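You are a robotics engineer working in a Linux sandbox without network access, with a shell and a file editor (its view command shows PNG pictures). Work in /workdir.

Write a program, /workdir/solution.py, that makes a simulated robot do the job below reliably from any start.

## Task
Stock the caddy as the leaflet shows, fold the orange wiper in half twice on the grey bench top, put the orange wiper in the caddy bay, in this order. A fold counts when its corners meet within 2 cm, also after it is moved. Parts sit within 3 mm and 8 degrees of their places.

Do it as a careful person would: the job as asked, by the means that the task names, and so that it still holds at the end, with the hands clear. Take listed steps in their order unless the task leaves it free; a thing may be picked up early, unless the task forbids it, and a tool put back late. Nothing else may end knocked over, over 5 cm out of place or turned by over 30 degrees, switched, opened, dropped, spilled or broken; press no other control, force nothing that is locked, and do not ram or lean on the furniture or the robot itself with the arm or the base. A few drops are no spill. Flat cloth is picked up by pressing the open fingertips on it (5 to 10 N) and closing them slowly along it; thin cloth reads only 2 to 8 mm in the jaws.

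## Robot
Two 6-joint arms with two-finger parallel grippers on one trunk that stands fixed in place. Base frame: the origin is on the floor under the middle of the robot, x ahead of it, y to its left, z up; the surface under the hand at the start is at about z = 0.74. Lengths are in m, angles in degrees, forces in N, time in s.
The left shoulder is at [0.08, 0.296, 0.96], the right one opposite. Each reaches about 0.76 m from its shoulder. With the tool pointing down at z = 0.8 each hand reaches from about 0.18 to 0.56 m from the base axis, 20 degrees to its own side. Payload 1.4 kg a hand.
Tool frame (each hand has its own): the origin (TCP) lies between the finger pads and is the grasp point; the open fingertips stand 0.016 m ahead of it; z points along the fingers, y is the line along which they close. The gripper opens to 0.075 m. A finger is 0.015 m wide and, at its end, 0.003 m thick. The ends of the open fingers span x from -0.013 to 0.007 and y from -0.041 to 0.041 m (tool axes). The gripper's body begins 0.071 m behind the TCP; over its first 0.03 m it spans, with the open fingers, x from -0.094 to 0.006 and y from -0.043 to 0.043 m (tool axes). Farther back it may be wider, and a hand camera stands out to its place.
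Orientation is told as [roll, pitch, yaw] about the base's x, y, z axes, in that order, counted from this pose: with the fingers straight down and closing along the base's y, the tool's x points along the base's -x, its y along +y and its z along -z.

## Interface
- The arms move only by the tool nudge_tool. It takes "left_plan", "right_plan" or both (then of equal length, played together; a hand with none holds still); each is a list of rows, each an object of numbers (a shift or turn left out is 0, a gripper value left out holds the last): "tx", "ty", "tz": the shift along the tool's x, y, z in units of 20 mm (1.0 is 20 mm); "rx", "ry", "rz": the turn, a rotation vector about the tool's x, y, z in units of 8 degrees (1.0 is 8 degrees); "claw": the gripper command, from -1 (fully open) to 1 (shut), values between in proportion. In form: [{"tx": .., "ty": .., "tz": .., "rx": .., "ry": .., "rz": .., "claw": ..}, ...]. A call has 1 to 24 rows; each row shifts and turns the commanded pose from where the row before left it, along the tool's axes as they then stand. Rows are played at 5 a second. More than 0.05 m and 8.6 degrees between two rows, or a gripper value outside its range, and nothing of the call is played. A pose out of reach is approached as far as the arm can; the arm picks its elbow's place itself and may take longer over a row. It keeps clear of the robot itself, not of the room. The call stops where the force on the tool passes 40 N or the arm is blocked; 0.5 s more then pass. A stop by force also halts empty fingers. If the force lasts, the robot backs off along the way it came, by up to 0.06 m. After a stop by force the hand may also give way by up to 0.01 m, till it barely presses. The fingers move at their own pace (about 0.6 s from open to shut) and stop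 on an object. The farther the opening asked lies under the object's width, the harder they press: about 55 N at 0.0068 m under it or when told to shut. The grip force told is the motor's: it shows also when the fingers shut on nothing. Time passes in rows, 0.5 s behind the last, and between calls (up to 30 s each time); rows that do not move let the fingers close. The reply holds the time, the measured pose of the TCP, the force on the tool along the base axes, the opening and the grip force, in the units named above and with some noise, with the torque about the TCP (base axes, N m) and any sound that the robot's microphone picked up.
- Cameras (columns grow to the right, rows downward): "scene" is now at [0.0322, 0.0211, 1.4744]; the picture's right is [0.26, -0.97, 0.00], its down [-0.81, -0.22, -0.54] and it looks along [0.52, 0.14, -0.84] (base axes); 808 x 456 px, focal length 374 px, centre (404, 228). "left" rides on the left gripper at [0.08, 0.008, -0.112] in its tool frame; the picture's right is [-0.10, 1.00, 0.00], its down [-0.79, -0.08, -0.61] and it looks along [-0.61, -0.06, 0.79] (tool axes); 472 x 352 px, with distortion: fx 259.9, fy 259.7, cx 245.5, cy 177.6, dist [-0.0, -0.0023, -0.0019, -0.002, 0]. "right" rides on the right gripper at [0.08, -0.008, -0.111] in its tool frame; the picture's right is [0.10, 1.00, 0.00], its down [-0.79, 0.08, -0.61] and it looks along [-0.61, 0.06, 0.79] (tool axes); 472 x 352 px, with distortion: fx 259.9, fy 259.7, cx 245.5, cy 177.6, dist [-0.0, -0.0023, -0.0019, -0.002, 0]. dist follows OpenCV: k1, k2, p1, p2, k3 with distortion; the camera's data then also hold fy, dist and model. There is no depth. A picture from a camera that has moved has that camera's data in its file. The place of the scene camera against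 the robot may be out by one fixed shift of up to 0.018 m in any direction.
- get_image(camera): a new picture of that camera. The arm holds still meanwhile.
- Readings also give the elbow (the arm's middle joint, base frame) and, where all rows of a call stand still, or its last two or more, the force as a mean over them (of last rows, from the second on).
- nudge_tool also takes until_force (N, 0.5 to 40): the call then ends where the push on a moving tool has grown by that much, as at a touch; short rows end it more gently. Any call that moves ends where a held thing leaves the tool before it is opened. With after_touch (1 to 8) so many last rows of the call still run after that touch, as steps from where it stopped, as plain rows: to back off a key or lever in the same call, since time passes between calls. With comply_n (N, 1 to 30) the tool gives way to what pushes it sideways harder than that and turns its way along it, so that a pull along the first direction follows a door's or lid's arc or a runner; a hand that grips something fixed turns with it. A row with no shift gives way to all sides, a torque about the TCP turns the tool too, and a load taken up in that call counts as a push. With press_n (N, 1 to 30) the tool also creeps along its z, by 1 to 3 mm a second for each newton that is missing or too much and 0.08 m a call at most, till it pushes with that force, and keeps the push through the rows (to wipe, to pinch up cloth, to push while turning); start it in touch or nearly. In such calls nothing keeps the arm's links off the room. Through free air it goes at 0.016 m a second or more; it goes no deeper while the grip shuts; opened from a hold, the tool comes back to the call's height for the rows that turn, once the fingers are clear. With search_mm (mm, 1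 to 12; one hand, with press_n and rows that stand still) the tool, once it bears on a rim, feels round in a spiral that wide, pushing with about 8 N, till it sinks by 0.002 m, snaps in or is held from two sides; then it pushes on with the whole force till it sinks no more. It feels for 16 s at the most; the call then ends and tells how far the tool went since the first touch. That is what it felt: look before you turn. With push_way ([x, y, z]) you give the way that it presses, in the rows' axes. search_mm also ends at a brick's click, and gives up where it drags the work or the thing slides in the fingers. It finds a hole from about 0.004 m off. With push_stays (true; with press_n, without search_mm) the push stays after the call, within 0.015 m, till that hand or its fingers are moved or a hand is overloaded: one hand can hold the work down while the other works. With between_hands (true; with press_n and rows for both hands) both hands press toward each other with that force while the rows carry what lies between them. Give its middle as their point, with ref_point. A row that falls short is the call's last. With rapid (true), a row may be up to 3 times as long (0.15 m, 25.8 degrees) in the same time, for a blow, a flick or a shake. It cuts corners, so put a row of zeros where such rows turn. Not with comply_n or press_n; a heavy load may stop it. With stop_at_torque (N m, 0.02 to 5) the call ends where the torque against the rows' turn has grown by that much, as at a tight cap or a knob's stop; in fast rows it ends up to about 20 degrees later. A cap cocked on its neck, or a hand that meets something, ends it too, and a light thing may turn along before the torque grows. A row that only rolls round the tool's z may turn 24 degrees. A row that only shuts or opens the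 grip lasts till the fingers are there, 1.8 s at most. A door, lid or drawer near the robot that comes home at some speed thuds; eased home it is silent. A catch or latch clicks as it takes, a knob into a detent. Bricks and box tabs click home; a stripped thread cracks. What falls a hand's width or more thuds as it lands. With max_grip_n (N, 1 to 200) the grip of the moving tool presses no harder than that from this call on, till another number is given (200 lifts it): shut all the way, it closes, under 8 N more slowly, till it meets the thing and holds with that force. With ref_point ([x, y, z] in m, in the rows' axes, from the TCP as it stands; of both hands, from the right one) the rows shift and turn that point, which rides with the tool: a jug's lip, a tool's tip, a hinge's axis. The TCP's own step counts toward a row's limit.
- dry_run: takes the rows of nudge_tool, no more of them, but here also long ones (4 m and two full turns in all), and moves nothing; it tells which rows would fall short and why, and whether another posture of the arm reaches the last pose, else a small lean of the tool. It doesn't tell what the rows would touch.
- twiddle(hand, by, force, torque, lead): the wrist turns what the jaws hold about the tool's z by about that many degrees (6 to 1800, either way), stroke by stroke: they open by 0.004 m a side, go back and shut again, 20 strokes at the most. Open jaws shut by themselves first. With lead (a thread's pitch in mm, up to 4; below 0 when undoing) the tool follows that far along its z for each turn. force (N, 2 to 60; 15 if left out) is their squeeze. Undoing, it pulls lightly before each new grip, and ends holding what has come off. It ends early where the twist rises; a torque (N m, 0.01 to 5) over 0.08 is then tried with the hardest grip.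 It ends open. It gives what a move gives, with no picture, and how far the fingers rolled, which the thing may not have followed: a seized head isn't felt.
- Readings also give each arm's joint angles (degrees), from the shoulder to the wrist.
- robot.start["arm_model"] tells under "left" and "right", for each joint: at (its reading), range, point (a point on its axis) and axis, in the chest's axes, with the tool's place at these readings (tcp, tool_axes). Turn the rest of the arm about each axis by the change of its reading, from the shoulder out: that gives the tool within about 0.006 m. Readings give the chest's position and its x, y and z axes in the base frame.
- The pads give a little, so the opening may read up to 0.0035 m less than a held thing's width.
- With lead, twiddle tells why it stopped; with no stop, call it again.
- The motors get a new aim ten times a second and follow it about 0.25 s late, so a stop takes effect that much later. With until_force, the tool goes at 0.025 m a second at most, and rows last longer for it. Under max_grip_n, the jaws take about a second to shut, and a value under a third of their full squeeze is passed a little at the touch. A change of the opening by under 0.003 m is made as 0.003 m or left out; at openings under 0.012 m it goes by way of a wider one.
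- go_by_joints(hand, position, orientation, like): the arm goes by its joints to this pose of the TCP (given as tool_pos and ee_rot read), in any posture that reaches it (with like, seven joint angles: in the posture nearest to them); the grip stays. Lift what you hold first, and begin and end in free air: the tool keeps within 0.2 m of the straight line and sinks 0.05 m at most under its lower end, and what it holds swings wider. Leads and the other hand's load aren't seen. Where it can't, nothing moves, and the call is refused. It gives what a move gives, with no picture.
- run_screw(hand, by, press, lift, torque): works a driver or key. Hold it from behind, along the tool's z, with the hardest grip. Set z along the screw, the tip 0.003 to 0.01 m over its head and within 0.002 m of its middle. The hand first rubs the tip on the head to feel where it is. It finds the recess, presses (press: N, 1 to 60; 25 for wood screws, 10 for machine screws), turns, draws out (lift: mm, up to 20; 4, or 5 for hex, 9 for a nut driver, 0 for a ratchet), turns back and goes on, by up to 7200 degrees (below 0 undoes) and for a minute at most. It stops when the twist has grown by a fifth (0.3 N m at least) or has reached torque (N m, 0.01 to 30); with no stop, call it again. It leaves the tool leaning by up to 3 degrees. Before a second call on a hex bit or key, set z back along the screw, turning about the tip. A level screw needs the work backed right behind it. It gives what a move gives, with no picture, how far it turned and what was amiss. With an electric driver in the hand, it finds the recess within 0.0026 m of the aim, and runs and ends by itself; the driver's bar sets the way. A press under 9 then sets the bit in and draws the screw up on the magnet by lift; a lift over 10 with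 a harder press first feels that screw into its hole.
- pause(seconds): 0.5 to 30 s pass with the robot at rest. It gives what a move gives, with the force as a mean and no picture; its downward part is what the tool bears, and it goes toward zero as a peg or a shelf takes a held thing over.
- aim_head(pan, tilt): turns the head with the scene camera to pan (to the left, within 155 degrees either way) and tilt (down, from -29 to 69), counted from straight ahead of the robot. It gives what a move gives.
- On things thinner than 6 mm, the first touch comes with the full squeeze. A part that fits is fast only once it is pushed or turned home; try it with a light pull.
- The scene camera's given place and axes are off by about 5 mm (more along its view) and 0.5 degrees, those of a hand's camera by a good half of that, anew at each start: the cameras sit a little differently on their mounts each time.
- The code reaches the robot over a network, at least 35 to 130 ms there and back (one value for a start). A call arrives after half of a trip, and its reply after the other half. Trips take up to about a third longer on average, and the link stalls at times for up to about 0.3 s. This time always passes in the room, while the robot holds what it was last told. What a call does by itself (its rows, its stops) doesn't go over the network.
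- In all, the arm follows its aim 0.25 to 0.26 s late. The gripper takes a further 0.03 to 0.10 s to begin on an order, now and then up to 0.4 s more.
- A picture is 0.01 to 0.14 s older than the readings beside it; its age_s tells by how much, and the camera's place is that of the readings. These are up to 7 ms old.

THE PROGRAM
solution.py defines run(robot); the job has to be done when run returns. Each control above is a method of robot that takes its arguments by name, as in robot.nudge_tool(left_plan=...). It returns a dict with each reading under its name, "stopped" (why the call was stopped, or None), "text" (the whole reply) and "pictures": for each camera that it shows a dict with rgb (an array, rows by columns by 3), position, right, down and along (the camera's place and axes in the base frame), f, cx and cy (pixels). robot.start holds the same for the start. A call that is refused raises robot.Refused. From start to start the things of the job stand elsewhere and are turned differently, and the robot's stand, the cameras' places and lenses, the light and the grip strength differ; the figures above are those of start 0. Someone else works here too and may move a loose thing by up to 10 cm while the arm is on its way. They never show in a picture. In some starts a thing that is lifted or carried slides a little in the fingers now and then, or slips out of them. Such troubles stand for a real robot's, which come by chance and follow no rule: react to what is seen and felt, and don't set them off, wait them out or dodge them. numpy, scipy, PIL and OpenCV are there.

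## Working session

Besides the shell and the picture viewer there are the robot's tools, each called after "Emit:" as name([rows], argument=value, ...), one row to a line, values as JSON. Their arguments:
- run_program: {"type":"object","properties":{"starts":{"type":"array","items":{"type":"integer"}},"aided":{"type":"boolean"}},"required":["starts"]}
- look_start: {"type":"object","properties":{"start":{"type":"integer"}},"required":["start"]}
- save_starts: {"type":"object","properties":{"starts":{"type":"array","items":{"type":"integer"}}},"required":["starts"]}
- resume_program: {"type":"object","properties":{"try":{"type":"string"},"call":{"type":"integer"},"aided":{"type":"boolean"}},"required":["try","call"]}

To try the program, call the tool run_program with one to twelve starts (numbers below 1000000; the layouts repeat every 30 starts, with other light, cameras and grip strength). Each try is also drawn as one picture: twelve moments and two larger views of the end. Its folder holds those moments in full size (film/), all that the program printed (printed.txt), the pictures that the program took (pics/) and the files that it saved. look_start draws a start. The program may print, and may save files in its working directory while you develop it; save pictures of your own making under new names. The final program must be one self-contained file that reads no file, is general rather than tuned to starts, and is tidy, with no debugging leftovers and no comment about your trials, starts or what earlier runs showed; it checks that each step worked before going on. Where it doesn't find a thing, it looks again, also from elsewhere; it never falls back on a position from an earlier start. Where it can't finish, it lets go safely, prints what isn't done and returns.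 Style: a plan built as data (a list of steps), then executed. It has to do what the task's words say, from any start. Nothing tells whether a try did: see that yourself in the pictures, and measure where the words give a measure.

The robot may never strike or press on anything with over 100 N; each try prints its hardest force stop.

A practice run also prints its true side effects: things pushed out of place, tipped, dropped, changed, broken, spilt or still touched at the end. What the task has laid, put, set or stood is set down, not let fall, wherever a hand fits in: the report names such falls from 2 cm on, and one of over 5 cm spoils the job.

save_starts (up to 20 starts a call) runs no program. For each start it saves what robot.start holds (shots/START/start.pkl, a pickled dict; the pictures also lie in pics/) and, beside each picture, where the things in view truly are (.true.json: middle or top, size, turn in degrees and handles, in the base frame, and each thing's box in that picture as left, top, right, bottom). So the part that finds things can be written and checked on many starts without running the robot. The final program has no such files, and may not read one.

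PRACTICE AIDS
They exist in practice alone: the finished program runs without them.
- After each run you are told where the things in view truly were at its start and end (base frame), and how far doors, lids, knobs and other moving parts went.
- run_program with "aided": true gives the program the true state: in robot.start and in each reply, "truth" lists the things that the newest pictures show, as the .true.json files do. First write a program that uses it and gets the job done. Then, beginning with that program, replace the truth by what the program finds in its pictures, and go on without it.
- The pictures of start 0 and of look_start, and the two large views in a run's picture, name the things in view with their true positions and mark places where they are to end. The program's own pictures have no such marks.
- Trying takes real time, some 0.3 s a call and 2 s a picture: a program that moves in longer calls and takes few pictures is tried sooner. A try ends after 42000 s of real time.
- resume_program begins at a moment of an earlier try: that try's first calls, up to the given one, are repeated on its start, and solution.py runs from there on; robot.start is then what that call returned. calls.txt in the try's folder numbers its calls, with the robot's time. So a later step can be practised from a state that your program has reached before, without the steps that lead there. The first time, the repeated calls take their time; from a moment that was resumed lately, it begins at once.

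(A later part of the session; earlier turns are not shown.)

```bash
cd /workdir/dev; cat src/62_handling.py; cat c18.py; cat f4.py
```

```text
# ---------------------------------------------------------------- handling the wiper

PINCH_OPENING = 0.036
PLY = 0.002
LIGHT_TOUCH, PIN_WEIGHT = 0.5, 7.0


@dataclass
class Pinch:
    """A grip on flat cloth: the place between the open fingertips and the way from the first to the second.

    Without plies, both fingertips stand on the cloth and draw its top ply into a pleat. With plies, the
    first stands on the bench beyond a hem and pushes that many plies up against the second. draw is how
    the hand moves while it closes, so as not to pull at the rest of the cloth. facing, if given, tells
    which way round the hand has to stand.
    """

    place: np.ndarray
    way: np.ndarray
    draw: np.ndarray
    plies: int = 0
    cost: float = 0.0
    facing: np.ndarray = None

    def moved(self, motion):
        turn = motion[:3, :3]
        return replace(self, place=carry(motion, self.place), way=turn @ self.way, draw=turn @ self.draw,
                       facing=None if self.facing is None else turn @ self.facing)


@dataclass
class Hold:
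    """A pinch and the hand's heading and lean for it."""

    pinch: Pinch
    heading: float
    lean: float
    cost: float = 0.0

    @property
    def axes(self):
        return tool_axes(self.heading, self.lean)

    def pose(self, opening=PINCH_OPENING):
        pinch, stack = self.pinch, self.pinch.plies * PLY
        roll = min((stack - 0.0008) / max(opening, 0.001), 0.24) if pinch.plies else 0
        axes = Rotation.from_rotvec(np.cross(pinch.way, UP) * roll).as_matrix() @ self.axes
        return at_tip(pinch.place + pinch.draw * (1 - opening / PINCH_OPENING) + UP * max(stack - PLY, 0) / 2, axes)

    def moved(self, motion):
        return replace(self, pinch=self.pinch.moved(motion), heading=self.heading + heading_of(motion[:3, 0]))


def taking(start, turn, end):
    """The level motion that takes one point to another and turns about it."""
    return pose_of(end) @ turn_about_z(turn) @ pose_of(-start)


def tips(rig, hands=SIDE):
    return {hand: tip_of(rig.arms[hand].pose) for hand in hands}


def holds_for(room, hand, pinch):
    """The ways in which a hand can take a pinch, the cheapest first."""
    radial = heading_of(pinch.place - arm_root(hand))
    holds = [Hold(replace(pinch, facing=level(heading)), heading, lean,
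                  pinch.cost + (lean / 25) ** 2 + (wrapped(heading - radial) / 70) ** 4)
             for heading in heading_of(pinch.way) + np.array([-90, 90]) for lean in range(-20, 56, 5)
             if pinch.facing is None or pinch.facing @ level(heading) > 0]
    poses = np.array([[hold.pose(), hold.pose(0), shifted(hold.pose(), 0.04 * UP)] for hold in holds])
    points, axes = poses[..., :3, 3], poses[..., :3, :3]
    fits = in_reach(hand, points, axes, spare=0.015, room=7).all(1)
    crowded = crowding(room.clearance(arm_balls(hand, points, axes, PINCH_OPENING)).min(1), 0.015)
    return sorted((replace(hold, cost=hold.cost + more) for hold, fit, more in zip(holds, fits, crowded)
                   if fit and more < 100), key=lambda hold: hold.cost)


def arms_apart(holds):
    return len(holds) == 1 or balls_apart(*(balls_at(hand, hold.pose(0)) for hand, hold in holds.items())) > 0.022


def choose_holds(room, pinches, motions=None):
    """The cheapest hold for each hand, out of several pinches, that keeps the arms apart.

    With motions, only pinches count that a hand can also undo after its motion.
    """
    options = {hand: [] for hand in pinches}
    for hand, pinch in ((hand, pinch) for hand, some in pinches.items() for pinch in some):
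        for _, holds in groupby(sorted(holds_for(room, hand, pinch), key=lambda hold: hold.heading), lambda hold: hold.heading):
            holds = list(holds)
            later = holds_for(room, hand, holds[0].pinch.moved(motions[hand])) if motions else holds
            options[hand] += [replace(hold, cost=hold.cost + later[0].cost) for hold in holds if later]
    cheapest = [sorted(some, key=lambda hold: hold.cost)[:100] for some in options.values()]
    for holds in sorted(product(*cheapest), key=lambda holds: sum(hold.cost for hold in holds)):
        if arms_apart(dict(zip(options, holds))):
            dbg('chosen', [(round(h.cost, 1), round(h.heading), h.lean, h.pinch.place[:2]) for h in holds])  #dbg
            return dict(zip(options, holds))
    raise Trouble("the hands cannot take the wiper where it lies")


def hover_over(rig, room, holds, height):
    travel(rig, room, {hand: shifted(hold.pose(), height * UP) for hand, hold in holds.items()}, opening=PINCH_OPENING)


def touch_down(rig, poses, weights):
    """Bring fingertips straight down until they press with their weights; returns how far off they are."""
    rig.settle({hand: shifted(pose, 0.009 * UP) for hand, pose in poses.items()}, within=0.002, step=0.02)
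    rig.press({hand: [shifted(pose, z * UP) for z in (0.006, 0.003, 0.001, 0, 0)] for hand, pose in poses.items()},
              {hand: [-share * weights[hand] * UP for share in (0, 0, 0, 0.5, 1)] for hand in poses})
    misses = {hand: tips(rig)[hand] - tip_of(pose) for hand, pose in poses.items()}
    dbg('touch', {hand: (np.round(1e3 * misses[hand], 1), rig.arms[hand].force) for hand in poses})  #dbg
    return {hand: np.clip(miss, (-0.01, -0.01, -0.004), (0.01, 0.01, 0.03)) for hand, miss in misses.items()}


def lift_off(rig, weights, height=0.025):
    """Take the weights off the fingertips before they rise, so that they do not skid."""
    rises = (0, 0, 0, 0.002, 0.005, 0.01, height)
    rig.press({hand: [shifted(rig.arms[hand].pose, rise * UP) for rise in rises] for hand in weights},
              {hand: [-share * weight * UP for share in (0.6, 0.3, 0, 0, 0, 0, 0)] for hand, weight in weights.items()})


def close_on(rig, holds):
    """Press the fingertips on the cloth and close them along it; returns the holds as they came about."""
    weights = {hand: 4.0 if hold.pinch.plies else 7.0 for hand, hold in holds.items()}
    misses = touch_down(rig, {hand: hold.pose() for hand, hold in holds.items()}, weights)
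    [rig.look(hand) for hand in holds]  #dbg
    for _ in range(3):
        first = max(rig.arms[hand].opening for hand in holds)
        openings = np.linspace(first, 0, int(first / 0.0035) + 2)[1:]
        drags = np.minimum(0.55, 30 * openings) / (PINCH_OPENING / 2)
        ways = {hand: [shifted(hold.pose(each), misses[hand]) for each in openings] for hand, hold in holds.items()}
        forces = {hand: [weights[hand] * (drag * hold.pinch.draw - UP) for drag in drags] for hand, hold in holds.items()}
        if not rig.press(ways, forces, dict.fromkeys(holds, openings), rest=2):
            break
    [rig.look(hand) for hand in holds]; dbg('closed', [rig.arms[hand].opening for hand in holds]); W('closed')  #dbg
    rig.shift(dict.fromkeys(holds, 0.025 * UP), step=0.013)
    if min(rig.arms[hand].opening for hand in holds) < 0.001:
        raise Trouble("the fingers did not catch the wiper")
    return {hand: hold.moved(pose_of(at_height(misses[hand], 0))) for hand, hold in holds.items()}


def iron_out(rig, hand, way, stroke=0.04):
    """Open the jaws of a hand that rests on the cloth and smooth the freed edge outward with the inner finger."""
    openings = np.r_[0.004, 0.008, 0.014, np.full(7, 0.02)]
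    runs = np.r_[0, 0, 0, np.linspace(0, stroke, 7)] + openings / 2
    pose = rig.arms[hand].pose
    rises = (pose[:3, 1] @ way) * pose[2, 1] * openings / 2
    rig.press({hand: [shifted(pose, way * run + UP * rise) for run, rise in zip(runs, rises)]},
              {hand: [-LIGHT_TOUCH * UP] * len(runs)}, {hand: openings})
    dbg('ironed', hand, np.round(1e3 * (tips(rig)[hand] - tip_of(pose)), 1), rig.arms[hand].force); rig.look(hand); W('ironed')  #dbg
    lift_off(rig, {hand: LIGHT_TOUCH})


def set_down(rig, holds):
    """Set a held hem down; in turn one hand pins it while the other lets go and irons its corner flat."""
    poses = {hand: hold.pose(0) for hand, hold in holds.items()}
    touch_down(rig, poses, {"left": PIN_WEIGHT, "right": LIGHT_TOUCH})
    [rig.look(hand) for hand in holds]; W('placed')  #dbg
    iron_out(rig, "right", -holds["right"].pinch.way)
    rig.move({"right": [shifted(poses["right"], 0.012 * UP)]}, opening=0.0)
    touch_down(rig, {"right": poses["right"]}, {"right": PIN_WEIGHT})
    iron_out(rig, "left", -holds["left"].pinch.way)
    lift_off(rig, {"right": PIN_WEIGHT})
    [rig.look(hand) for hand in holds]  #dbg


def lead_wiper(rig, room, tracks, ends=None, step=0.025, **options):
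    """Lead fingertips along equally long lists of points while the hands turn toward end axes."""
    wishes = {}
    for hand, track in tracks.items():
        start = rig.arms[hand].pose
        end = at_tip(track[-1], ends[hand] if ends else start[:3, :3])
        shares = np.arange(1, len(track) + 1) / len(track)
        wishes[hand] = [at_tip(point, turning(hand, start, end, share)) for point, share in zip(track, shares)]
    follow(rig, room, wishes, step=step, **options)
    if any(rig.arms[hand].opening < 0.0008 for hand in tracks):
        raise Trouble("the wiper slipped out of the fingers")


def line(start, end, count):
    return np.linspace(start, end, count + 1)[1:]


def raise_wiper(rig, room, tops, axes):
    """Lift the held cloth off the bench and bring the fingertips to their tops."""
    starts = tips(rig, tops)
    first, last = (np.mean(list(each.values()), 0) for each in (starts, tops))
    shares = line(0, 1, 8)
    middles = first + (last - first) * np.c_[shares**2, shares**2, np.minimum(1.3 * shares, 1)]
    tracks = {}
    for hand in tops:
        out, goal = starts[hand] - first, tops[hand] - last
        turns = heading_of(out) + wrapped(heading_of(goal) - heading_of(out)) * np.clip(2 * shares - 1, 0, 1)
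        spans = line(np.linalg.norm(out[:2]), np.linalg.norm(goal[:2]), 8)
        tracks[hand] = middles + level(turns) * spans[:, None] + shares[:, None] * goal[2] * UP
    lead_wiper(rig, room, tracks, axes, step=0.03, rest=4)


def stretch(rig, longest):
    """Move the right hand away from the left until the cloth is taut; returns how far apart they are."""
    left, right = rig.arms["left"], rig.arms["right"]
    way = unit(np.subtract(*tips(rig).values()))
    for _ in range(12):
        span = np.linalg.norm(np.subtract(*tips(rig).values()))
        dbg('span', round(span, 4), round((right.force - left.force) @ way, 1))  #dbg
        if (right.force - left.force) @ way > 3.5 or span > longest:
            break
        rig.shift({"right": -0.012 * way}, step=0.006, rest=2)
    return span


def park(rig, room, hands=SIDE):
    travel(rig, room, {hand: park_pose(hand) for hand in hands})


def spread_out(rig,room,hem):
    goal=folding_place(room)
    holds=choose_holds(room,{h:hem.pleats(h) for h in SIDE}); hover_over(rig,room,holds,0.03); held=HeldHem(hem,close_on(rig,holds))
    axes={h:tool_axes(heading_of(goal.corners[h]-arm_root(h)),40) for h in SIDE}
    raise_wiper(rig,room,{h:t[0] for h,t in held.track(goal,[HANGING]).items()},axes)
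    lead_wiper(rig,room,held.track(goal,DRAWING+((-0.02,0.15),(0.0,0.10),(0.01,0.05),(0.0,0.03))),axes)
    rig.shift(dict.fromkeys(SIDE,0.002*UP),opening=0.03,rest=2); rig.shift(dict.fromkeys(SIDE,0.04*UP)); park(rig,room)
def run(robot):
    rig,caddy=dev_setup(robot,park=False); rig.look('scene'); room=dev_room(caddy); room.parts={}
    travel(rig,room,{k:park_pose(k) for k in SIDE},opening=0.04)
    o=survey(rig,'flat'); spread_out(rig,room,hem_toward(o,0,1)); g=folding_place(room)
    o=survey(rig,'spread'); fold_in_half(rig,room,g.seen_in([rig.look('scene')],0.07)[0],1,g)
    o=survey(rig,'strip'); h=hem_toward(o,180,-1); fold_in_half(rig,room,h,2,h)
    o=survey(rig,'square')
from mock import *
quiet(); Hem.seen_in=lambda s,*a:(s,list(SIDE))
for cx,cy in ((.348,.055),(.498,.055),(.448,.205)):
    print('----',cx,cy); room=dev_room(pose_of([cx,cy,0])); rig=MockRig(); g=folding_place(room); x0,y0,_=g.corners['left']
    try: fold_in_half(rig,room,g,1,g)
    except Trouble as e: print('TROUBLE',e)
    report(rig,room,0)
    h=hem_toward(FakeOutline(x0,x0+.295,y0,y0+.145),180,-1)
    try: fold_in_half(rig,room,h,2,h)
    except Trouble as e: print('TROUBLE',e)
    report(rig,room,0)
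```

```bash
cd /workdir/dev; cat src/00_head.py src/10_arm.py
```

```text
"""Stock the press care caddy, fold the orange wiper twice and lay it in the caddy's bay.

Lengths are in metres and angles in degrees unless a name says otherwise. A pose is a
4 x 4 matrix in the base frame. The arms' readings are some degrees off, so the program
first fits their errors to pictures of the caddy's deck and then works in corrected poses.
"""

from contextlib import suppress
from dataclasses import dataclass, field, replace
from functools import cached_property
from itertools import groupby, product

import cv2
import numpy as np
from scipy import ndimage
from scipy.optimize import least_squares
from scipy.spatial.distance import cdist
from scipy.spatial.transform import Rotation

BENCH_Z = 0.74
UP = np.array([0.0, 0.0, 1.0])


class Trouble(Exception):
    """A step could not be done."""


# ---------------------------------------------------------------- poses


def pose_of(point, axes=np.eye(3)):
    pose = np.eye(4)
    pose[:3, :3], pose[:3, 3] = axes, point
    return pose


def small_motion(six):
    """The pose given by a shift and a rotation vector in radians."""
    return pose_of(six[:3], Rotation.from_rotvec(six[3:6]).as_matrix())


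def turn_about_z(angle):
    return small_motion([0, 0, 0, 0, 0, np.radians(angle)])


def six_of(pose):
    return np.r_[pose[:3, 3], Rotation.from_matrix(pose[:3, :3]).as_rotvec()]


def between(start, end):
    """The end pose as seen from the start pose."""
    return np.linalg.solve(start, end)


def carry(pose, points):
    return np.asarray(points) @ pose[:3, :3].T + pose[:3, 3]


def shifted(pose, by):
    return pose_of(pose[:3, 3] + by, pose[:3, :3])


def blend(start, end, share):
    turn = Rotation.from_matrix(start[:3, :3].T @ end[:3, :3]).as_rotvec()
    axes = start[:3, :3] @ Rotation.from_rotvec(turn * share).as_matrix()
    return pose_of(start[:3, 3] + share * (end[:3, 3] - start[:3, 3]), axes)


def gap(start, end):
    """Distance and angle between two poses."""
    six = six_of(between(start, end))
    return np.linalg.norm(six[:3]), np.degrees(np.linalg.norm(six[3:]))


def unit(vector):
    vector = np.asarray(vector, float)
    return vector / np.maximum(np.linalg.norm(vector, axis=-1, keepdims=True), 1e-12)


def level(heading):
    """The level unit vector with this heading."""
    angle = np.radians(heading)
    return np.stack([np.cos(angle), np.sin(angle), 0 * angle], -1)


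def heading_of(vector):
    return np.degrees(np.arctan2(vector[..., 1], vector[..., 0]))


def wrapped(angle):
    return (angle + 180) % 360 - 180


def at_height(point, z):
    return np.array([point[0], point[1], z])


def tool_axes(heading, lean, roll=0.0):
    """Axes of a tool whose fingers lean from straight down toward a heading."""
    angles = np.stack(np.broadcast_arrays(roll, -np.asarray(lean), heading), -1)
    return Rotation.from_euler("xyz", angles, degrees=True).as_matrix() * [-1, 1, -1]


def tool_pose(point, heading, lean, roll=0.0):
    return pose_of(point, tool_axes(heading, lean, roll))


# ---------------------------------------------------------------- the arms

SIDE = {"left": 1.0, "right": -1.0}
SHOULDER_OUT, UPPER_ARM, FOREARM, WRIST, HAND, TCP_ASIDE = 0.02, 0.264, 0.2522, 0.074, 0.1666, 0.044
FOREARM_BEND = np.radians(13.76)
JOINT_RANGE = np.array([[-148, 173], [-88, 118], [2, 175], [-88, 88], [2, 178], [-118, 118]], float)
PLAY = 0.16
# For each joint: the angle that its friction makes it trail by, and its stiffness in N m per radian.
FRICTION = np.array([0.22, 0.68, 0.52, 0.25, 0.24, 0.28])
STIFFNESS = np.array([80.0, 80.0, 80.0, 11.0, 11.0, 10.0])
FULL_OPENING = 0.075
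FINGER_END = np.array([0.0, 0.0, 0.016])
CAMERA_PLACE = np.array([0.08, 0.0, -0.112])
# A finger from its tip up: z, the x of its sloping edge, its thickness.
FINGER_SHAPE = [(0.014, -0.010, 0.003), (0.005, -0.018, 0.004), (-0.005, -0.027, 0.005), (-0.015, -0.036, 0.007),
                (-0.027, -0.047, 0.012), (-0.040, -0.060, 0.017), (-0.057, -0.090, 0.023)]


def arm_root(hand):
    return np.array([0.06, 0.3 * SIDE[hand], 0.96])


def solve_arm(hand, points, axes):
    """Joint angles for tool points and axes, and the length that the arm has to spare."""
    side = SIDE[hand]
    tool_x, tool_z = axes[..., :, 0], axes[..., :, 2]
    wrist = points - TCP_ASIDE * tool_x - HAND * tool_z - arm_root(hand)
    swing = heading_of(wrist)
    out, across = level(swing), level(swing + 90)
    pitch = np.arctan2((tool_z * out).sum(-1), tool_z[..., 2] + 0 * swing) % (2 * np.pi)
    far = (wrist * out).sum(-1) - WRIST * np.sin(pitch) - SHOULDER_OUT
    high = wrist[..., 2] - WRIST * np.cos(pitch)
    span = np.hypot(far, high)
    bend = np.arccos(np.clip((span**2 - UPPER_ARM**2 - FOREARM**2) / (2 * UPPER_ARM * FOREARM), -1, 1))
    shoulder = np.arctan2(far, high) - np.arctan2(FOREARM * np.sin(bend), UPPER_ARM + FOREARM * np.cos(bend))
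    elbow = bend + FOREARM_BEND
    rest_x = np.cos(pitch)[..., None] * out - np.sin(pitch)[..., None] * UP
    twist = np.arctan2((np.cross(rest_x, tool_x) * tool_z).sum(-1), (rest_x * tool_x).sum(-1))
    sideways = np.pi / 2 + side * np.arcsin(np.clip((tool_z * across).sum(-1), -1, 1))
    angles = [-side * np.radians(swing), shoulder, elbow, pitch - shoulder - elbow, sideways, -side * twist]
    return np.degrees(np.stack(angles, -1)), UPPER_ARM + FOREARM - span


def in_reach(hand, points, axes, spare=0.012, room=4.0):
    angles, left_over = solve_arm(hand, points, axes)
    inside = (angles > JOINT_RANGE[:, 0] + room) & (angles < JOINT_RANGE[:, 1] - room)
    return inside.all(-1) & (left_over > spare)


def joints_at(hand, pose):
    return solve_arm(hand, pose[:3, 3], pose[:3, :3])[0]


def arm_points(hand, angles):
    """The shoulder, the elbow and the two wrist points at these joint angles."""
    out = level(-SIDE[hand] * angles[..., :1])
    pitches = np.cumsum(np.radians(angles[..., 1:4]), -1) - [0, FOREARM_BEND, 0]
    links = (np.sin(pitches)[..., None] * out + np.cos(pitches)[..., None] * UP) * [[UPPER_ARM], [FOREARM], [WRIST]]
    return np.cumsum(np.concatenate([arm_root(hand) + SHOULDER_OUT * out, links], -2), -2)


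def pose_at(hand, angles):
    side = SIDE[hand]
    points = arm_points(hand, angles)
    sideways, twist = np.radians(angles[4:])
    along, across = unit(points[3] - points[2]), level(90 - side * angles[0])
    tool_z = np.sin(sideways) * along - side * np.cos(sideways) * across
    rest_x = np.cross(across, along)
    tool_x = np.cos(twist) * rest_x - side * np.sin(twist) * np.cross(tool_z, rest_x)
    axes = np.stack([tool_x, np.cross(tool_z, tool_x), tool_z], 1)
    return pose_of(points[3] + HAND * tool_z + TCP_ASIDE * tool_x, axes)


def hand_balls(hand, opening):
    """Balls that fill the hand, in the tool's frame: rows of x, y, z and radius."""
    balls = []
    for z, far_x, thick in FINGER_SHAPE:
        for x in np.linspace(0.007 - thick / 2, far_x + thick / 2, 2 + int((0.007 - far_x) / 0.014)):
            balls += [(x, side * (opening + thick) / 2, z, thick / 2) for side in (-1, 1)]
    balls += [(x, y, -0.076, 0.014) for x in (-0.082, -0.044, -0.006) for y in (-0.034, -0.011, 0.011, 0.034)]
    balls += [(-TCP_ASIDE, 0, z, 0.032) for z in (-0.11, -0.14, -0.17)]
    balls += [(x, 0.004 * SIDE[hand], -0.118, 0.008) for x in (0.005, 0.025, 0.045, 0.06)]
    return np.array(balls + [(0.084, 0.008 * SIDE[hand], -0.117, 0.019)])


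def lowest_of(pose):
    """The height of the open hand's lowest point."""
    balls = hand_balls("left", FULL_OPENING)
    return (carry(pose, balls[:, :3])[:, 2] - balls[:, 3]).min()


def reading_error(hand, read, errors, slack=0.0):
    """The motion that takes a pose as read to the real one.

    errors holds six joint offsets and the small motion by which the arm's root is off; slack is
    where the first joint stands in its play. The other joints sag under the arm's weight.
    """
    angles = joints_at(hand, read)
    points = arm_points(hand, angles)
    out = (points - points[0]) @ level(-SIDE[hand] * angles[0])
    sag = [slack, 0.45 * out[1:].sum(), 0, 3.8 * (out[3] - out[2]), -0.2 * np.tanh((angles[4] - 90) / 15), 0]
    root = pose_of(arm_root(hand))
    real = root @ small_motion(errors[6:]) @ between(root, pose_at(hand, angles + errors[:6] + sag))
    return real @ np.linalg.inv(pose_at(hand, angles))


def give_under(hand, angles, force):
    """By how much the joints give way when the fingertips press with a force."""
    tips = [carry(pose_at(hand, angles + turn), FINGER_END) for turn in np.r_[np.zeros((1, 6)), 0.01 * np.eye(6)]]
    return np.degrees((tips[1:] - tips[0]) @ force / np.radians(0.01) / STIFFNESS)


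@dataclass
class Arm:
    """What is known of one arm: its readings, its fitted errors and how it is commanded.

    The command lies beyond the aimed joint angles by lag, which overcomes the joints' friction.
    """

    hand: str
    errors: np.ndarray = field(default_factory=lambda: np.zeros(12))
    camera_error: np.ndarray = field(default_factory=lambda: np.eye(4))
    lag: np.ndarray = field(default_factory=lambda: np.zeros(6))
    aim: np.ndarray = None
    command: np.ndarray = None
    read: np.ndarray = None
    angles: np.ndarray = None
    force: np.ndarray = None
    opening: float = FULL_OPENING
    slack: float = 0.0

    def take(self, reply, way=()):
        """Take over the readings after the arm has come along a way of joint angles."""
        roll, pitch, yaw = reply[f"{self.hand}_ee_rot"]
        self.read = tool_pose(reply[f"{self.hand}_tool_pos"], yaw, -pitch, roll)
        angles = joints_at(self.hand, self.read)
        if self.angles is not None:
            between_ends = [each[0] for each in way if abs(each[0] - angles[0]) > 0.5]
            for change in np.diff([self.angles[0], *between_ends, angles[0]]):
                self.slack = np.clip(self.slack - change, -PLAY, PLAY)
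        self.angles = angles
        self.force = np.array(reply.get(f"{self.hand}_mean force", reply[f"{self.hand}_contact_force"]))
        self.opening = reply[f"{self.hand}_opening"]

    def rebase(self, lag, force=np.zeros(3)):
        """Reckon the command anew from the readings."""
        self.aim, self.lag = self.angles, lag
        self.command = pose_at(self.hand, self.angles + lag + give_under(self.hand, self.angles, force))

    def steps(self, poses, forces):
        """For each pose as read: the aim, the lag and the command that presses with a force."""
        aim, lag = self.aim, self.lag
        for pose, force in zip(poses, forces):
            before, aim = aim, joints_at(self.hand, pose)
            lag = np.clip(lag + 10 * (aim - before), np.minimum(lag, -FRICTION), np.maximum(lag, FRICTION))
            give = 0 if force is None else give_under(self.hand, aim, force)
            yield aim, lag, pose_at(self.hand, aim + lag + give)

    def error_at(self, read):
        return reading_error(self.hand, read, self.errors, self.slack)

    def as_read(self, real):
        read = real
        for _ in range(3):
            read = np.linalg.solve(self.error_at(read), real)
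        return read

    @property
    def pose(self):
        return self.error_at(self.read) @ self.read

    @property
    def point(self):
        return self.pose[:3, 3]


def claw_for(opening):
    return float(np.clip(1 - 2 * opening / FULL_OPENING, -1, 1))


def row_between(start, end):
    six = six_of(between(start, end))
    values = np.r_[six[:3] / 0.02, np.degrees(six[3:]) / 8]
    return dict(zip(("tx", "ty", "tz", "rx", "ry", "rz"), values.tolist()))


def spread(starts, goals, step, turn):
    """Equally many evenly spaced poses for several hands, from their starts to their goals."""
    gaps = np.array([gap(start, goal) for start, goal in zip(starts, goals)])
    count = max(1, int(np.ceil((gaps / [step, turn]).max() - 1e-6)))
    return [[blend(start, goal, (k + 1) / count) for k in range(count)] for start, goal in zip(starts, goals)]


class Rig:
    """The robot, moved and read in corrected poses."""

    def __init__(self, robot):
        self.robot = robot
        self.arms = {hand: Arm(hand) for hand in SIDE}
        self.scene_error = np.eye(4)
        self.take(robot.start)
        for arm in self.arms.values():
            arm.rebase(arm.lag)

    def take(self, reply, ways=None):
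        for hand, arm in self.arms.items():
            arm.take(reply, (ways or {}).get(hand, ()))
        return reply

    def play(self, ways, openings=None, forces=None, rest=0, **options):
        """Take hands through equally many poses as read; tells why it stopped, if it did.

        openings and forces hold, for some of the hands, one value for each pose.
        """
        openings, forces = openings or {}, forces or {}
        steps = {hand: list(self.arms[hand].steps(way, forces.get(hand, [None] * len(way)))) for hand, way in ways.items()}
        plans, lasts = {hand: [] for hand in ways}, [self.arms[hand].command for hand in ways]
        for index, commands in enumerate(zip(*([command for _, _, command in each] for each in steps.values()))):
            for hand, last, poses in zip(ways, lasts, spread(lasts, commands, 0.049, 8.5)):
                jaws = {"claw": claw_for(openings[hand][index])} if hand in openings else {}
                plans[hand] += [{**row_between(*pair), **jaws} for pair in zip([last] + poses, poses)]
            lasts = commands
        before = {hand: self.arms[hand].angles for hand in ways}
        total = len(next(iter(plans.values()))) + rest
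        for part in np.array_split(np.arange(total), -(-total // 24)):
            rows = {f"{hand}_plan": [(plan + [{}] * rest)[k] for k in part] for hand, plan in plans.items()}
            reply = self.robot.nudge_tool(**rows, **options)
            stopped = reply["stopped"] or ("out of reach" if "out of reach" in reply["text"] else None)
            if stopped:
                break
        self.take(reply, {hand: [aim for aim, _, _ in each] for hand, each in steps.items() if not stopped})
        for hand, each in steps.items():
            arm = self.arms[hand]
            arm.aim, arm.lag, arm.command = each[-1]
            dbg_move(self, hand, reply, options)  #dbg
            if stopped:
                arm.rebase(np.zeros(6), -arm.force)
            elif hand not in forces:
                moved = (np.abs(arm.angles - before[hand]) > 0.1) & (np.abs(arm.lag) >= FRICTION)
                lag = np.clip(joints_at(hand, arm.command) - arm.angles, -1.6 * FRICTION, 1.6 * FRICTION)
                arm.rebase(lag + 0.25 * moved * (np.sign(arm.lag) * FRICTION - lag))
        return stopped

    def glide(self, ways, step=0.038, opening=None, **options):
        """Take hands through equally many poses as read, in steps of a length."""
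        fine = {hand: [pose_at(hand, self.arms[hand].aim)] for hand in ways}
        for goals in zip(*ways.values()):
            for hand, poses in zip(ways, spread([each[-1] for each in fine.values()], goals, step, min(7.0, 400 * step))):
                fine[hand] += poses
        openings = {hand: [opening] * len(poses) for hand, poses in fine.items() if opening is not None}
        return self.play({hand: poses[1:] for hand, poses in fine.items()}, openings, **options)

    def move(self, ways, **options):
        return self.glide({hand: [self.arms[hand].as_read(pose) for pose in way] for hand, way in ways.items()},
                          **options)

    def shift(self, shifts, **options):
        return self.move({hand: [shifted(self.arms[hand].pose, by)] for hand, by in shifts.items()}, **options)

    def settle(self, poses, within=0.001, tries=3, **options):
        """Move hands to poses, and again where they have come to rest beside them."""
        for _ in range(tries):
            off = {hand: [pose] for hand, pose in poses.items()
                   if (np.array(gap(self.arms[hand].pose, pose)) > (within, 0.7)).any()}
            if off:
                halves = {hand: [blend(self.arms[hand].pose, way[0], 0.6)] + way for hand, way in off.items()}
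                self.move(halves, **options)

    def press(self, ways, forces, openings=None, **options):
        """Take hands through poses in touch with something, one row each, while they press with forces."""
        return self.play({hand: [self.arms[hand].as_read(pose) for pose in way] for hand, way in ways.items()},
                         openings, forces, **options)

    def swing(self, goals, **options):
        """Take hands to poses by turning their joints evenly, never sinking below both ends."""
        ways = {}
        for hand, goal in goals.items():
            arm = self.arms[hand]
            last = arm.as_read(goal)
            way = [pose_at(hand, arm.aim + share * (joints_at(hand, last) - arm.aim)) for share in (0.25, 0.5, 0.75)]
            floor = min(lowest_of(arm.read), lowest_of(last))
            ways[hand] = [shifted(pose, UP * max(0, floor - lowest_of(pose))) for pose in way] + [last]
        return self.glide(ways, **options)

    def look(self, camera):
        view = View(self.robot.get_image(camera=camera)["pictures"][camera])
        if camera == "scene":
            view.pose = view.given @ self.scene_error
        else:
            arm = self.arms[camera]
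            view.read, view.slack, view.tool, view.opening = arm.read, arm.slack, arm.pose, arm.opening
            view.pose = arm.error_at(arm.read) @ view.given @ arm.camera_error
        view.arms_in_view = [balls_at(hand, arm.pose, arm.opening) for hand, arm in self.arms.items() if hand != camera]
        dbg_view(self, camera, view)  #dbg
        return view
```

```bash
cd /workdir/dev; cat src/40_room.py src/60_wiper.py; cat dbg.py mock.py L.sh build.py
```

```text
# ---------------------------------------------------------------- keeping clear

# Balls along an arm: shares of shoulder, elbow and the two wrist points, and the radius.
ARM_BALLS = np.array([(0, 1 - s, s, 0, 0.045) for s in np.linspace(0, 1.06, 6)] + [(0, 0, 0.3, 0.7, 0.042)])
WRIST_MOTOR = 0.055, 0.03
TRUNK = (-0.3, -0.44, 0.825), (0.16, 0.44, 0.94)
TWEAKS = np.array(list(product(range(-70, 71, 10), range(-70, 71, 10), (-30, 0, 30))), float)


def other(hand):
    return "left" if hand == "right" else "right"


def box_distance(points, low, high):
    outside = np.maximum(np.subtract(low, points), points - high)
    return np.linalg.norm(np.maximum(outside, 0), axis=-1) + np.minimum(outside.max(-1), 0)


def arm_balls(hand, points, axes, opening):
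    """Middles and radii of balls that fill hand and arm at these tool points and axes."""
    balls = hand_balls(hand, opening)
    joints = arm_points(hand, solve_arm(hand, points, axes)[0])
    root, _, first, second = np.moveaxis(joints, -2, 0)
    motor = second + WRIST_MOTOR[0] * unit(np.cross(second - first, np.cross(UP, root - arm_root(hand))))
    middles = [points[..., None, :] + balls[:, :3] @ np.swapaxes(axes, -1, -2), ARM_BALLS[:, :4] @ joints, motor[..., None, :]]
    return np.concatenate(middles, -2), np.r_[balls[:, 3], ARM_BALLS[:, 4], WRIST_MOTOR[1]]


def balls_at(hand, pose, opening=0.04):
    return arm_balls(hand, pose[:3, 3], pose[:3, :3], opening)


def balls_apart(balls, others):
    """The least gap between an arm in many postures and the other one, with the berth that the robot keeps."""
    (middles, radii), (other_middles, other_radii) = balls, others
    berth = np.select([radii > 0.04, radii > 0.025], [0.02, 0.008])
    gaps = (cdist(middles.reshape(-1, 3), other_middles) - other_radii - berth).min(1)
    return (gaps.reshape(middles.shape[:-1]) - radii - berth).min(-1)


@dataclass
class Room:
    """What stands on and around the bench."""

    caddy: np.ndarray
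    front: float
    wall: float
    leaflet: tuple
    parts: dict = field(default_factory=dict)

    def distance(self, points, but=None):
        """How far points are from everything other than the bench top."""
        local = carry(np.linalg.inv(self.caddy), points)
        outer = box_distance(local, np.r_[-CADDY_HALF, 0], np.r_[CADDY_HALF, DECK_Z])
        bay = box_distance(local - BAY_MIDDLE, (-BAY_HALF, -BAY_HALF, 0), (BAY_HALF, BAY_HALF, 2))
        gaps = [np.maximum(outer, -bay), self.wall - points[..., 1], box_distance(points, *self.leaflet),
                box_distance(points, *TRUNK)]
        return np.min(gaps + [part.distance(points) for kind, part in self.parts.items() if kind != but], 0)

    def clearance(self, balls, but=None):
        """The least gap that balls leave; the fingers' small ones may come down to the bench."""
        middles, radii = balls
        above = np.where(radii > 0.0075, middles[..., 2] - BENCH_Z, np.inf)
        return (np.minimum(self.distance(middles, but), above) - radii).min(-1)


def crowding(gaps, wanted):
    """A cost that is nothing at the wanted gap and steep toward no gap."""
    return 30 * (np.maximum(wanted - gaps, 0) / wanted) ** 2 + 300 * (gaps < 0.15 * wanted)


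def plan_track(room, hand, wishes, others, opening, free_end, berth):
    """Poses that keep the wished fingertip places, turned as little as reach and clearance need.

    The first wish is where the hand is; others lists the other arm's balls at each wish.
    """
    turns = Rotation.from_rotvec(TWEAKS, degrees=True).as_matrix()
    changes = cdist(TWEAKS, TWEAKS, "sqeuclidean") / 20**2
    sizes = (TWEAKS**2).sum(1) / 35**2
    total, layers = np.where(sizes > 0, np.inf, 0), []
    for wish, beside in zip(wishes[1:], others[1:]):
        axes = turns @ wish[:3, :3]
        points = tip_of(wish) - tip_in(axes)
        fits = in_reach(hand, points, axes, spare=0.012, room=6)
        costs = sizes + 2000 + 5000 * np.maximum(0.012 - solve_arm(hand, points, axes)[1], 0)
        if fits.any():
            balls = arm_balls(hand, points[fits], axes[fits], opening)
            costs[fits] = (sizes[fits] + crowding(room.clearance(balls), 0.02 + berth)
                           + crowding(balls_apart(balls, beside) - 0.01, 0.025 + 2 * berth))
        through = total[:, None] + changes
        layers.append((through.argmin(0), points, axes))
        total = through.min(0) + costs
    choice, track = total.argmin() if free_end else sizes.argmin(), []
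    dbg('track', hand, len(wishes), round(total[choice], 1))  #dbg
    for before, points, axes in reversed(layers):
        track.insert(0, pose_of(points[choice], axes[choice]))
        choice = before[choice]
    return track


def plan_tracks(rig, room, wishes, free_end=True, opening=0.0, berth=0.0):
    """Tracks for one hand or both through equally many wished poses."""
    count = len(next(iter(wishes.values())))
    tracks = {hand: [arm.pose] + list(wishes.get(hand, [arm.pose] * count)) for hand, arm in rig.arms.items()}
    for hand in wishes:
        beside = [balls_at(other(hand), pose) for pose in tracks[other(hand)]]
        widest = max(rig.arms[hand].opening, opening)
        tracks[hand][1:] = plan_track(room, hand, tracks[hand], beside, widest, free_end, berth)
    return {hand: tracks[hand][1:] for hand in wishes}


def follow(rig, room, wishes, free_end=True, **options):
    """Take hands through wished poses; where the robot refuses a posture, go on with a wider berth."""
    for berth in (0.0, 0.015, 0.03):
        tracks = plan_tracks(rig, room, wishes, free_end, options.get("opening") or 0.0, berth)
        stopped = rig.move(tracks, **options)
        if stopped != "out of reach":
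            break
        done = np.argmin(sum(cdist([tip_of(pose) for pose in way], [tip_of(rig.arms[hand].pose)])
                             for hand, way in wishes.items()))
        wishes = {hand: way[done:] for hand, way in wishes.items()}
    if stopped or max(gap(rig.arms[hand].pose, track[-1])[0] for hand, track in tracks.items()) > 0.03:
        raise Trouble(f"a move was cut short ({stopped or 'out of reach'})")


def heading_for(hand, pose):
    """The tool's heading if it were stood upright, counted from the way that its arm points."""
    x, z = pose[:3, 0], pose[:3, 2]
    radial = heading_of(pose[:3, 3] - arm_root(hand))
    return radial + wrapped(heading_of(-x - x[2] / (1 - z[2]) * (z - UP)) - radial)


def turning(hand, start, end, share):
    """Axes part of the way between two poses, going round by the side that the wrist allows."""
    first, last = heading_for(hand, start), heading_for(hand, end)
    untwisted = blend(start @ turn_about_z(first), end @ turn_about_z(last), share)
    return (untwisted @ turn_about_z(-first - share * (last - first)))[:3, :3]


def tip_in(axes):
    """The lowest point between the fingertips, from the TCP."""
    return axes @ FINGER_END + axes[..., :, 0] * np.clip(-0.1 * axes[..., 2:, 0], 0, 0.007)


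def tip_of(pose):
    return pose[:3, 3] + tip_in(pose[:3, :3])


def at_tip(tip, axes):
    return pose_of(tip - tip_in(axes), axes)


def arch(hand, start, end, height, count=8):
    """Wished poses that rise to a height, cross over and come down."""
    first, last = tip_of(start), tip_of(end)
    tops = [at_height(tip, max(tip[2], height)) for tip in (first, last)]
    shares = np.linspace(0, 1, count - 1)
    return [at_tip(tops[0] + share * (tops[1] - tops[0]), turning(hand, start, end, share)) for share in shares] + [end]


def travel(rig, room, goals, height=BENCH_Z + 0.13, **options):
    ways = {hand: arch(hand, rig.arms[hand].pose, goal, height) for hand, goal in goals.items()}
    follow(rig, room, ways, free_end=False, **options)


# ---------------------------------------------------------------- seeing the wiper

WIPER_SIDE = 0.30
WIPER_Z = BENCH_Z + 0.002
WIPER_CHART = Chart((0.10, -0.85), (0.90, 0.40), 0.001)


def wiper_cover(view):
    """For each pixel the share that the wiper takes up."""
    red, green, blue = np.moveaxis(view.smooth + 5, -1, 0)
    orange = (red > 2.0 * blue) & (red > 1.45 * green) & (green > 1.15 * blue)
    core = ndimage.binary_opening(orange, np.ones((4, 4)))
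    if core.sum() < 250:
        raise Trouble("the wiper is not seen")
    warm = view.rgb[..., 0] - view.rgb[..., 2]
    usual = blurred(warm * core, 4) / np.maximum(blurred(core, 4), 1e-6)
    usual = np.where(ndimage.binary_dilation(core, iterations=12), usual, np.inf)
    return np.where(core, 1, np.clip(warm / np.maximum(usual, 0.5 * np.median(warm[core])), 0, 1)).astype(np.float32)


@dataclass
class Corner:
    """Where two straight stretches of an outline meet: their directions from there, their lengths."""

    point: np.ndarray
    ways: np.ndarray
    lengths: np.ndarray
    blunt: float

    @property
    def angle(self):
        return np.degrees(np.arccos(self.ways[0] @ self.ways[1]))


def line_through(points):
    """The middle and direction of the line that fits points, and their greatest distance from it."""
    offsets = points - points.mean(0)
    way = np.linalg.svd(offsets, full_matrices=False)[2][0]
    return points.mean(0), way * np.sign(way @ offsets[-1]), np.abs(np.cross(offsets, way)[:, 2]).max()


class Outline:
    """The wiper's outline as if it all lay at one height, counter-clockwise from above.

    With near, it is the outline of the piece that shows most around that point.
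    """

    def __init__(self, view, near=None, z=WIPER_Z):
        pixels = view.project(WIPER_CHART.points(z))
        self.seen = view.inside(pixels, 0)
        if view.tool is not None:
            self.seen &= ~cover(view, view.pose, (view.tool, view.opening), grow=3)(pixels)
        mask = (view.sample(pixels, blurred(wiper_cover(view), 0.5)) > 0.5) & self.seen
        around = True if near is None else np.linalg.norm(WIPER_CHART.points(near[2]) - near, axis=-1) < 0.07
        self.mask = ndimage.binary_fill_holes(largest_patch(mask, around))
        if self.mask.sum() < 1000:
            raise Trouble("the wiper is not on the bench")
        border = cv2.findContours(self.mask.astype(np.uint8), cv2.RETR_EXTERNAL, cv2.CHAIN_APPROX_NONE)[0][0]
        places = ndimage.gaussian_filter1d(WIPER_CHART.place(border[:, 0, ::-1]), 1.5, axis=0, mode="wrap")
        run = np.cumsum(np.linalg.norm(places - np.roll(places, 1, 0), axis=1))
        even = np.arange(0, run[-1], 0.001)
        self.points = np.c_[np.stack([np.interp(even, run, each) for each in places.T], 1), np.full(len(even), z)]
        self.sure = WIPER_CHART.read(ndimage.minimum_filter(self.seen, 7), self.points) > 0.5
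        self.sure &= ~view.hidden(self.points)
        self.area = self.mask.sum() * WIPER_CHART.cell**2
        self.middle = at_height(WIPER_CHART.place(np.argwhere(self.mask).mean(0)), z)

    def farthest(self, heading):
        return self.points[(self.points @ level(heading)).argmax()]

    @cached_property
    def depth(self):
        return ndimage.distance_transform_edt(self.mask) * WIPER_CHART.cell

    @cached_property
    def corners(self):
        before, after = (unit(np.roll(self.points, shift, 0) - self.points) for shift in (20, -20))
        bend = np.degrees(np.arctan2(np.cross(-before, after)[:, 2], -(before * after).sum(1)))
        corners = []
        for index in np.flatnonzero((bend == ndimage.maximum_filter1d(bend, 41, mode="wrap")) & (bend > 45)):
            sides = [(index + way * np.arange(8, 320)) % len(bend) for way in (1, -1)]
            if not all(self.sure[side[5:22]].all() for side in sides):
                continue
            lengths = [max(n for n in range(20, 313, 4) if n == 20 or line_through(self.points[side[:n]])[2] < 0.004)
                       for side in sides]
            (a, a_way, _), (b, b_way, _) = (line_through(self.points[side[:min(n, 50)]]) for side, n in zip(sides, lengths))
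            point = a + a_way * np.cross(b - a, b_way)[2] / np.cross(a_way, b_way)[2]
            corners.append(Corner(point, np.array([a_way, b_way]), (np.array(lengths) + 8) / 1000,
                                  np.linalg.norm(self.points - point, axis=1).min()))
        return corners

    def corner_near(self, point):
        near = [corner for corner in self.corners if np.linalg.norm((corner.point - point)[:2]) < 0.035]
        if not near:
            raise Trouble("a corner of the wiper is not where it was")
        return min(near, key=lambda corner: np.linalg.norm(corner.point - point))


def corners_seen(views, near, inward, within):
    """The square corners that pictures show near a point, with the cloth on their inward side."""
    corners = []
    for view in views:
        with suppress(Trouble):
            found = [corner for corner in Outline(view, near).corners if np.linalg.norm(corner.point - near) < within
                     and abs(corner.angle - 90) < 20 and unit(corner.ways.sum(0)) @ unit(inward) > 0.8]
            dbg('seen', view.n, [(c.point[:2], round(c.angle), c.lengths, round(c.blunt, 3)) for c in found])  #dbg
            corners += found
    return corners


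# ---- dev only
import pickle as _pk, time as _time, os as _os
np.set_printoptions(precision=4, suppress=True, linewidth=200)
class _D: n=0; t0=_time.time(); truth={}; calls=0; time=0; on=True; last=None; tag=''
def dbg(*a):
    if _D.on: print(f'[{_time.time()-_D.t0:.0f}s c{_D.calls} t{_D.time}]',*a,file=open('log.txt','a'))
    else: print(*a)
def dbg_move(rig,hand,reply,options):
    arm=rig.arms[hand]
    print(f'c{_D.calls} t{reply["time"]}',hand,'at',arm.point,'off',np.round((arm.read[:3,3]-pose_at(hand,arm.aim)[:3,3])*1e3,1),np.round(arm.angles-arm.aim,2),'F',arm.force,'open',arm.opening,options,reply['stopped'],
          [l for l in reply['text'].split('\n') if not l.startswith(('left_','right_','time:','chest','head pan')) and 'joints allow' not in l],file=open('moves.txt','a'))
def dbg_view(rig,camera,view):
    d=dict(vars(view)); d['rgb']=np.clip(np.round(view.rgb),0,255).astype(np.uint8)
    view.n=_D.n
    _pk.dump(dict(view=d,cam=camera,truth=_D.truth,calls=_D.calls),open(f'v{_D.n:03d}_{camera}.pkl','wb')); _D.n+=1
def dbg_save(name,**k):
    if _D.on: _pk.dump(k,open(f's{_D.n:03d}_{name}.pkl','wb'))
def dbg_img(name,im):
    if _D.on: cv2.imwrite(f'i{_D.n:03d}_{name}.png',np.clip(im,0,255).astype(np.uint8)[...,::-1])
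class Rec:
    def __init__(s,r):
        s._r=r; s.start=r.start; s.Refused=r.Refused; s._t(r.start)
    def _t(s,rep):
        _D.last=rep; _D.time=rep.get('time',_D.time)
        _D.truth={**_D.truth,**{t['name']:t for t in rep.get('truth') or []}}
    def __getattr__(s,n):
        def f(**k):
            rep=getattr(s._r,n)(**k); _D.calls+=1; s._t(rep); return rep
        return f
def load_view(f):
    d=_pk.load(open(f,'rb')); v=View.__new__(View); vars(v).update(d['view']); v.rgb=v.rgb.astype(np.float32); v.truth=d['truth']; v.cam=d['cam']; v.calls=d['calls']; return v
def start_sig(robot):
    p=robot.start['pictures']; return tuple(np.round(np.r_[p['scene']['position'],robot.start['head pan, tilt']],3).tolist())
def dev_setup(robot,park=True):
    rig=Rig(robot); sig=start_sig(robot) if 'left' in robot.start.get('pictures',{}) else None
    if park:
        rig.swing({h:park_pose(h) for h in SIDE}); rig.take(robot.aim_head(pan=0,tilt=57))
    if sig in _CAL or (sig is None and _USE):
        c=_CAL[sig or _USE]
        for h,a in rig.arms.items(): a.errors,a.camera_error=map(np.array,c['arms'][h])
        rig.scene_error=np.array(c['scene']); caddy=np.array(c['caddy'])
    else:
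        view=rig.look('scene'); seen=find_caddy(view)
        caddy=calibrate(rig,dev_room(seen))
        rig.scene_error=fit_scene_camera(view,caddy,seen)
    dbg_save('cal',sig=sig,caddy=caddy,arms={h:(a.errors,a.camera_error) for h,a in rig.arms.items()},scene=rig.scene_error)
    _D.caddy=caddy
    return rig,caddy
def mine(points): return np.array(points)
def W(tag=''):
    if 'orange wiper' not in _D.truth: return
    w=_D.truth['orange wiper']; c=mine(w['own_corners']); dbg('wiper',tag,np.round(c,3).tolist(),w['lies_open'],w['top_z'],'sides',np.round(np.linalg.norm(c-np.roll(c,1,0),axis=1),3)); return c
def dev_room(caddy):
    cx,cy=caddy[:2,3]
    lx,ly=_D.truth['leaflet']['centre'][:2] if 'leaflet' in _D.truth else (cx+0.35,cy-0.08)
    return Room(caddy,cx-0.19,cy+0.385,((lx-0.1,ly-0.215,0.7),(cx+0.5,ly+0.215,1.02)),{k:Part(k,at_height(carry(caddy,k.socket),BAY_Z)) for k in KINDS})
def FE(tag):
    c=W(tag)
    if c is None: return
    d=lambda i,j:np.linalg.norm(c[i]-c[j]); dbg(tag,'fold1 err',np.round(min([d(0,1),d(2,3)],[d(0,3),d(1,2)],key=max),4),'all',round(max(d(i,j) for i in range(4) for j in range(i)),4))
def survey(rig,tag):
    o=Outline(rig.look('scene')); dbg(tag,round(o.area,4),[(np.round(c.point[:2],3).tolist(),round(c.angle),c.lengths.tolist(),round(float(c.blunt),3)) for c in o.corners]); FE(tag); return o
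from lib import *
import lib
class MockRig(Rig):
    def __init__(s):
        s.arms={h:Arm(h) for h in SIDE}; s.log=[]
        for h,a in s.arms.items(): a.force=np.zeros(3); a.opening=0.003; s.put(h,park_pose(h))
    def put(s,h,g): a=s.arms[h]; a.angles=a.aim=joints_at(h,g); a.read=pose_at(h,a.aim)
    def play(s,ways,*a,**k):
        for goals in zip(*ways.values()):
            for h,g in zip(ways,goals): s.put(h,g)
            s.log.append({h:a.read for h,a in s.arms.items()})
    def look(s,c): pass
def desc(p):
    z=p[:3,2]; return f"tip{np.round(tip_of(p),2)} hd{heading_of(-p[:3,0]):.0f} tilt{np.degrees(np.arccos(-z[2])):.0f}>{heading_of(z):.0f}"
def report(rig,room,every=3):
    worst=[9,9,9]
    for i,l in enumerate(rig.log):
        b={h:balls_at(h,p,0.01) for h,p in l.items()}; sp=[solve_arm(h,p[:3,3],p[:3,:3])[1] for h,p in l.items()]; cl=[room.clearance(b[h]) for h in l]; g=balls_apart(*b.values()); worst=np.minimum(worst,[min(sp),min(cl),g])
        if every and (i%every==0 or i==len(rig.log)-1): print(i,'|'.join(desc(p)+f" sp{s:.3f} cl{c:.3f}" for p,s,c in zip(l.values(),sp,cl)),f"gap{g:.3f}")
    print('rows',len(rig.log),'worst spare,clear,gap',worst); rig.log=[]
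lib.W=lambda *a:None
class FakeOutline:
    def __init__(s,x0,x1,y0,y1):
        P=np.array([[x0,y0,WIPER_Z],[x1,y0,WIPER_Z],[x1,y1,WIPER_Z],[x0,y1,WIPER_Z]]); s.points=P; s.middle=P.mean(0)
        s.corners=[Corner(P[i],unit(np.array([P[(i+1)%4]-P[i],P[i-1]-P[i]])),np.array([.3,.3]),0) for i in range(4)]
    farthest=Outline.farthest; corner_near=Outline.corner_near
class Echo:
    def __init__(s,v): pass
    def corner_near(s,p): return Corner(p,None,None,0)
def quiet(keep=('chosen',)):
    lib.dbg=lambda *a:print(*a) if a[0] in keep or (a[0]=='track' and a[-1]>100) else None
#!/bin/bash
# L.sh RUN [cols] [scale] [lo] [hi] [filter]
cd /workdir/dev; grep -v "] track .* [0-9]\{1,2\}\.[0-9]$" ../runs/$1/log.txt | grep -v "${X:-zzz}" | grep -v '^    ~\|^    \^' | sed 's/np.float64//g; s/array//g; s/\[[0-9]*s c/[c/' | cut -c1-${C:-230}; python3 mv.py $1 ${4:-0} ${5:-999} ${2:-5} ${3:-1} $6
#!/usr/bin/env python3
"""build.py [exp.py|dev|final] [start to use when resuming] : solution.py from src/ (+ dbg + experiment); also lib.py for offline use"""
import sys,glob,os,re,pickle
import numpy as np
os.chdir(os.path.dirname(os.path.abspath(__file__)))
src=''.join(open(f).read() for f in sorted(glob.glob('src/*.py')))
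cal=pickle.load(open('calcache.pkl','rb')) if os.path.exists('calcache.pkl') else {}
L=lambda a:np.round(a,6).tolist()
for f in sorted(glob.glob('../runs/*/s*_cal.pkl')):
    c=pickle.load(open(f,'rb'))
    if c.get('sig') and len(c['arms']['left'][0])==12: cal[c['sig']]=dict(start=int(f.split('/')[2].split('start')[1]),caddy=L(c['caddy']),scene=L(c['scene']),arms={h:(L(a),L(b)) for h,(a,b) in c['arms'].items()})
pickle.dump(cal,open('calcache.pkl','wb'))
use=[s for s,c in cal.items() if len(sys.argv)>2 and c['start']==int(sys.argv[2])]
d=open('dbg.py').read()+f'\n_CAL={cal!r}\n_USE={use[0] if use else None}\n'
open('lib.py','w').write(src+'\n'+d+'\n_D.on=False\n')
if len(sys.argv)>1:
    if sys.argv[1]=='final':
        out=''.join(l for l in src.splitlines(True) if not l.rstrip().endswith('#dbg')).rstrip()+'\n'
    else:
        out=src+'\n'+d+'\n'+(open(sys.argv[1]).read() if sys.argv[1]!='dev' else '')+'\n_run=run\ndef run(robot):\n    try: _run(Rec(robot))\n    except Exception:\n        import traceback; dbg(traceback.format_exc()[-900:])\n'
    compile(out,'solution.py','exec'); open('../solution.py','w').write(out)
```

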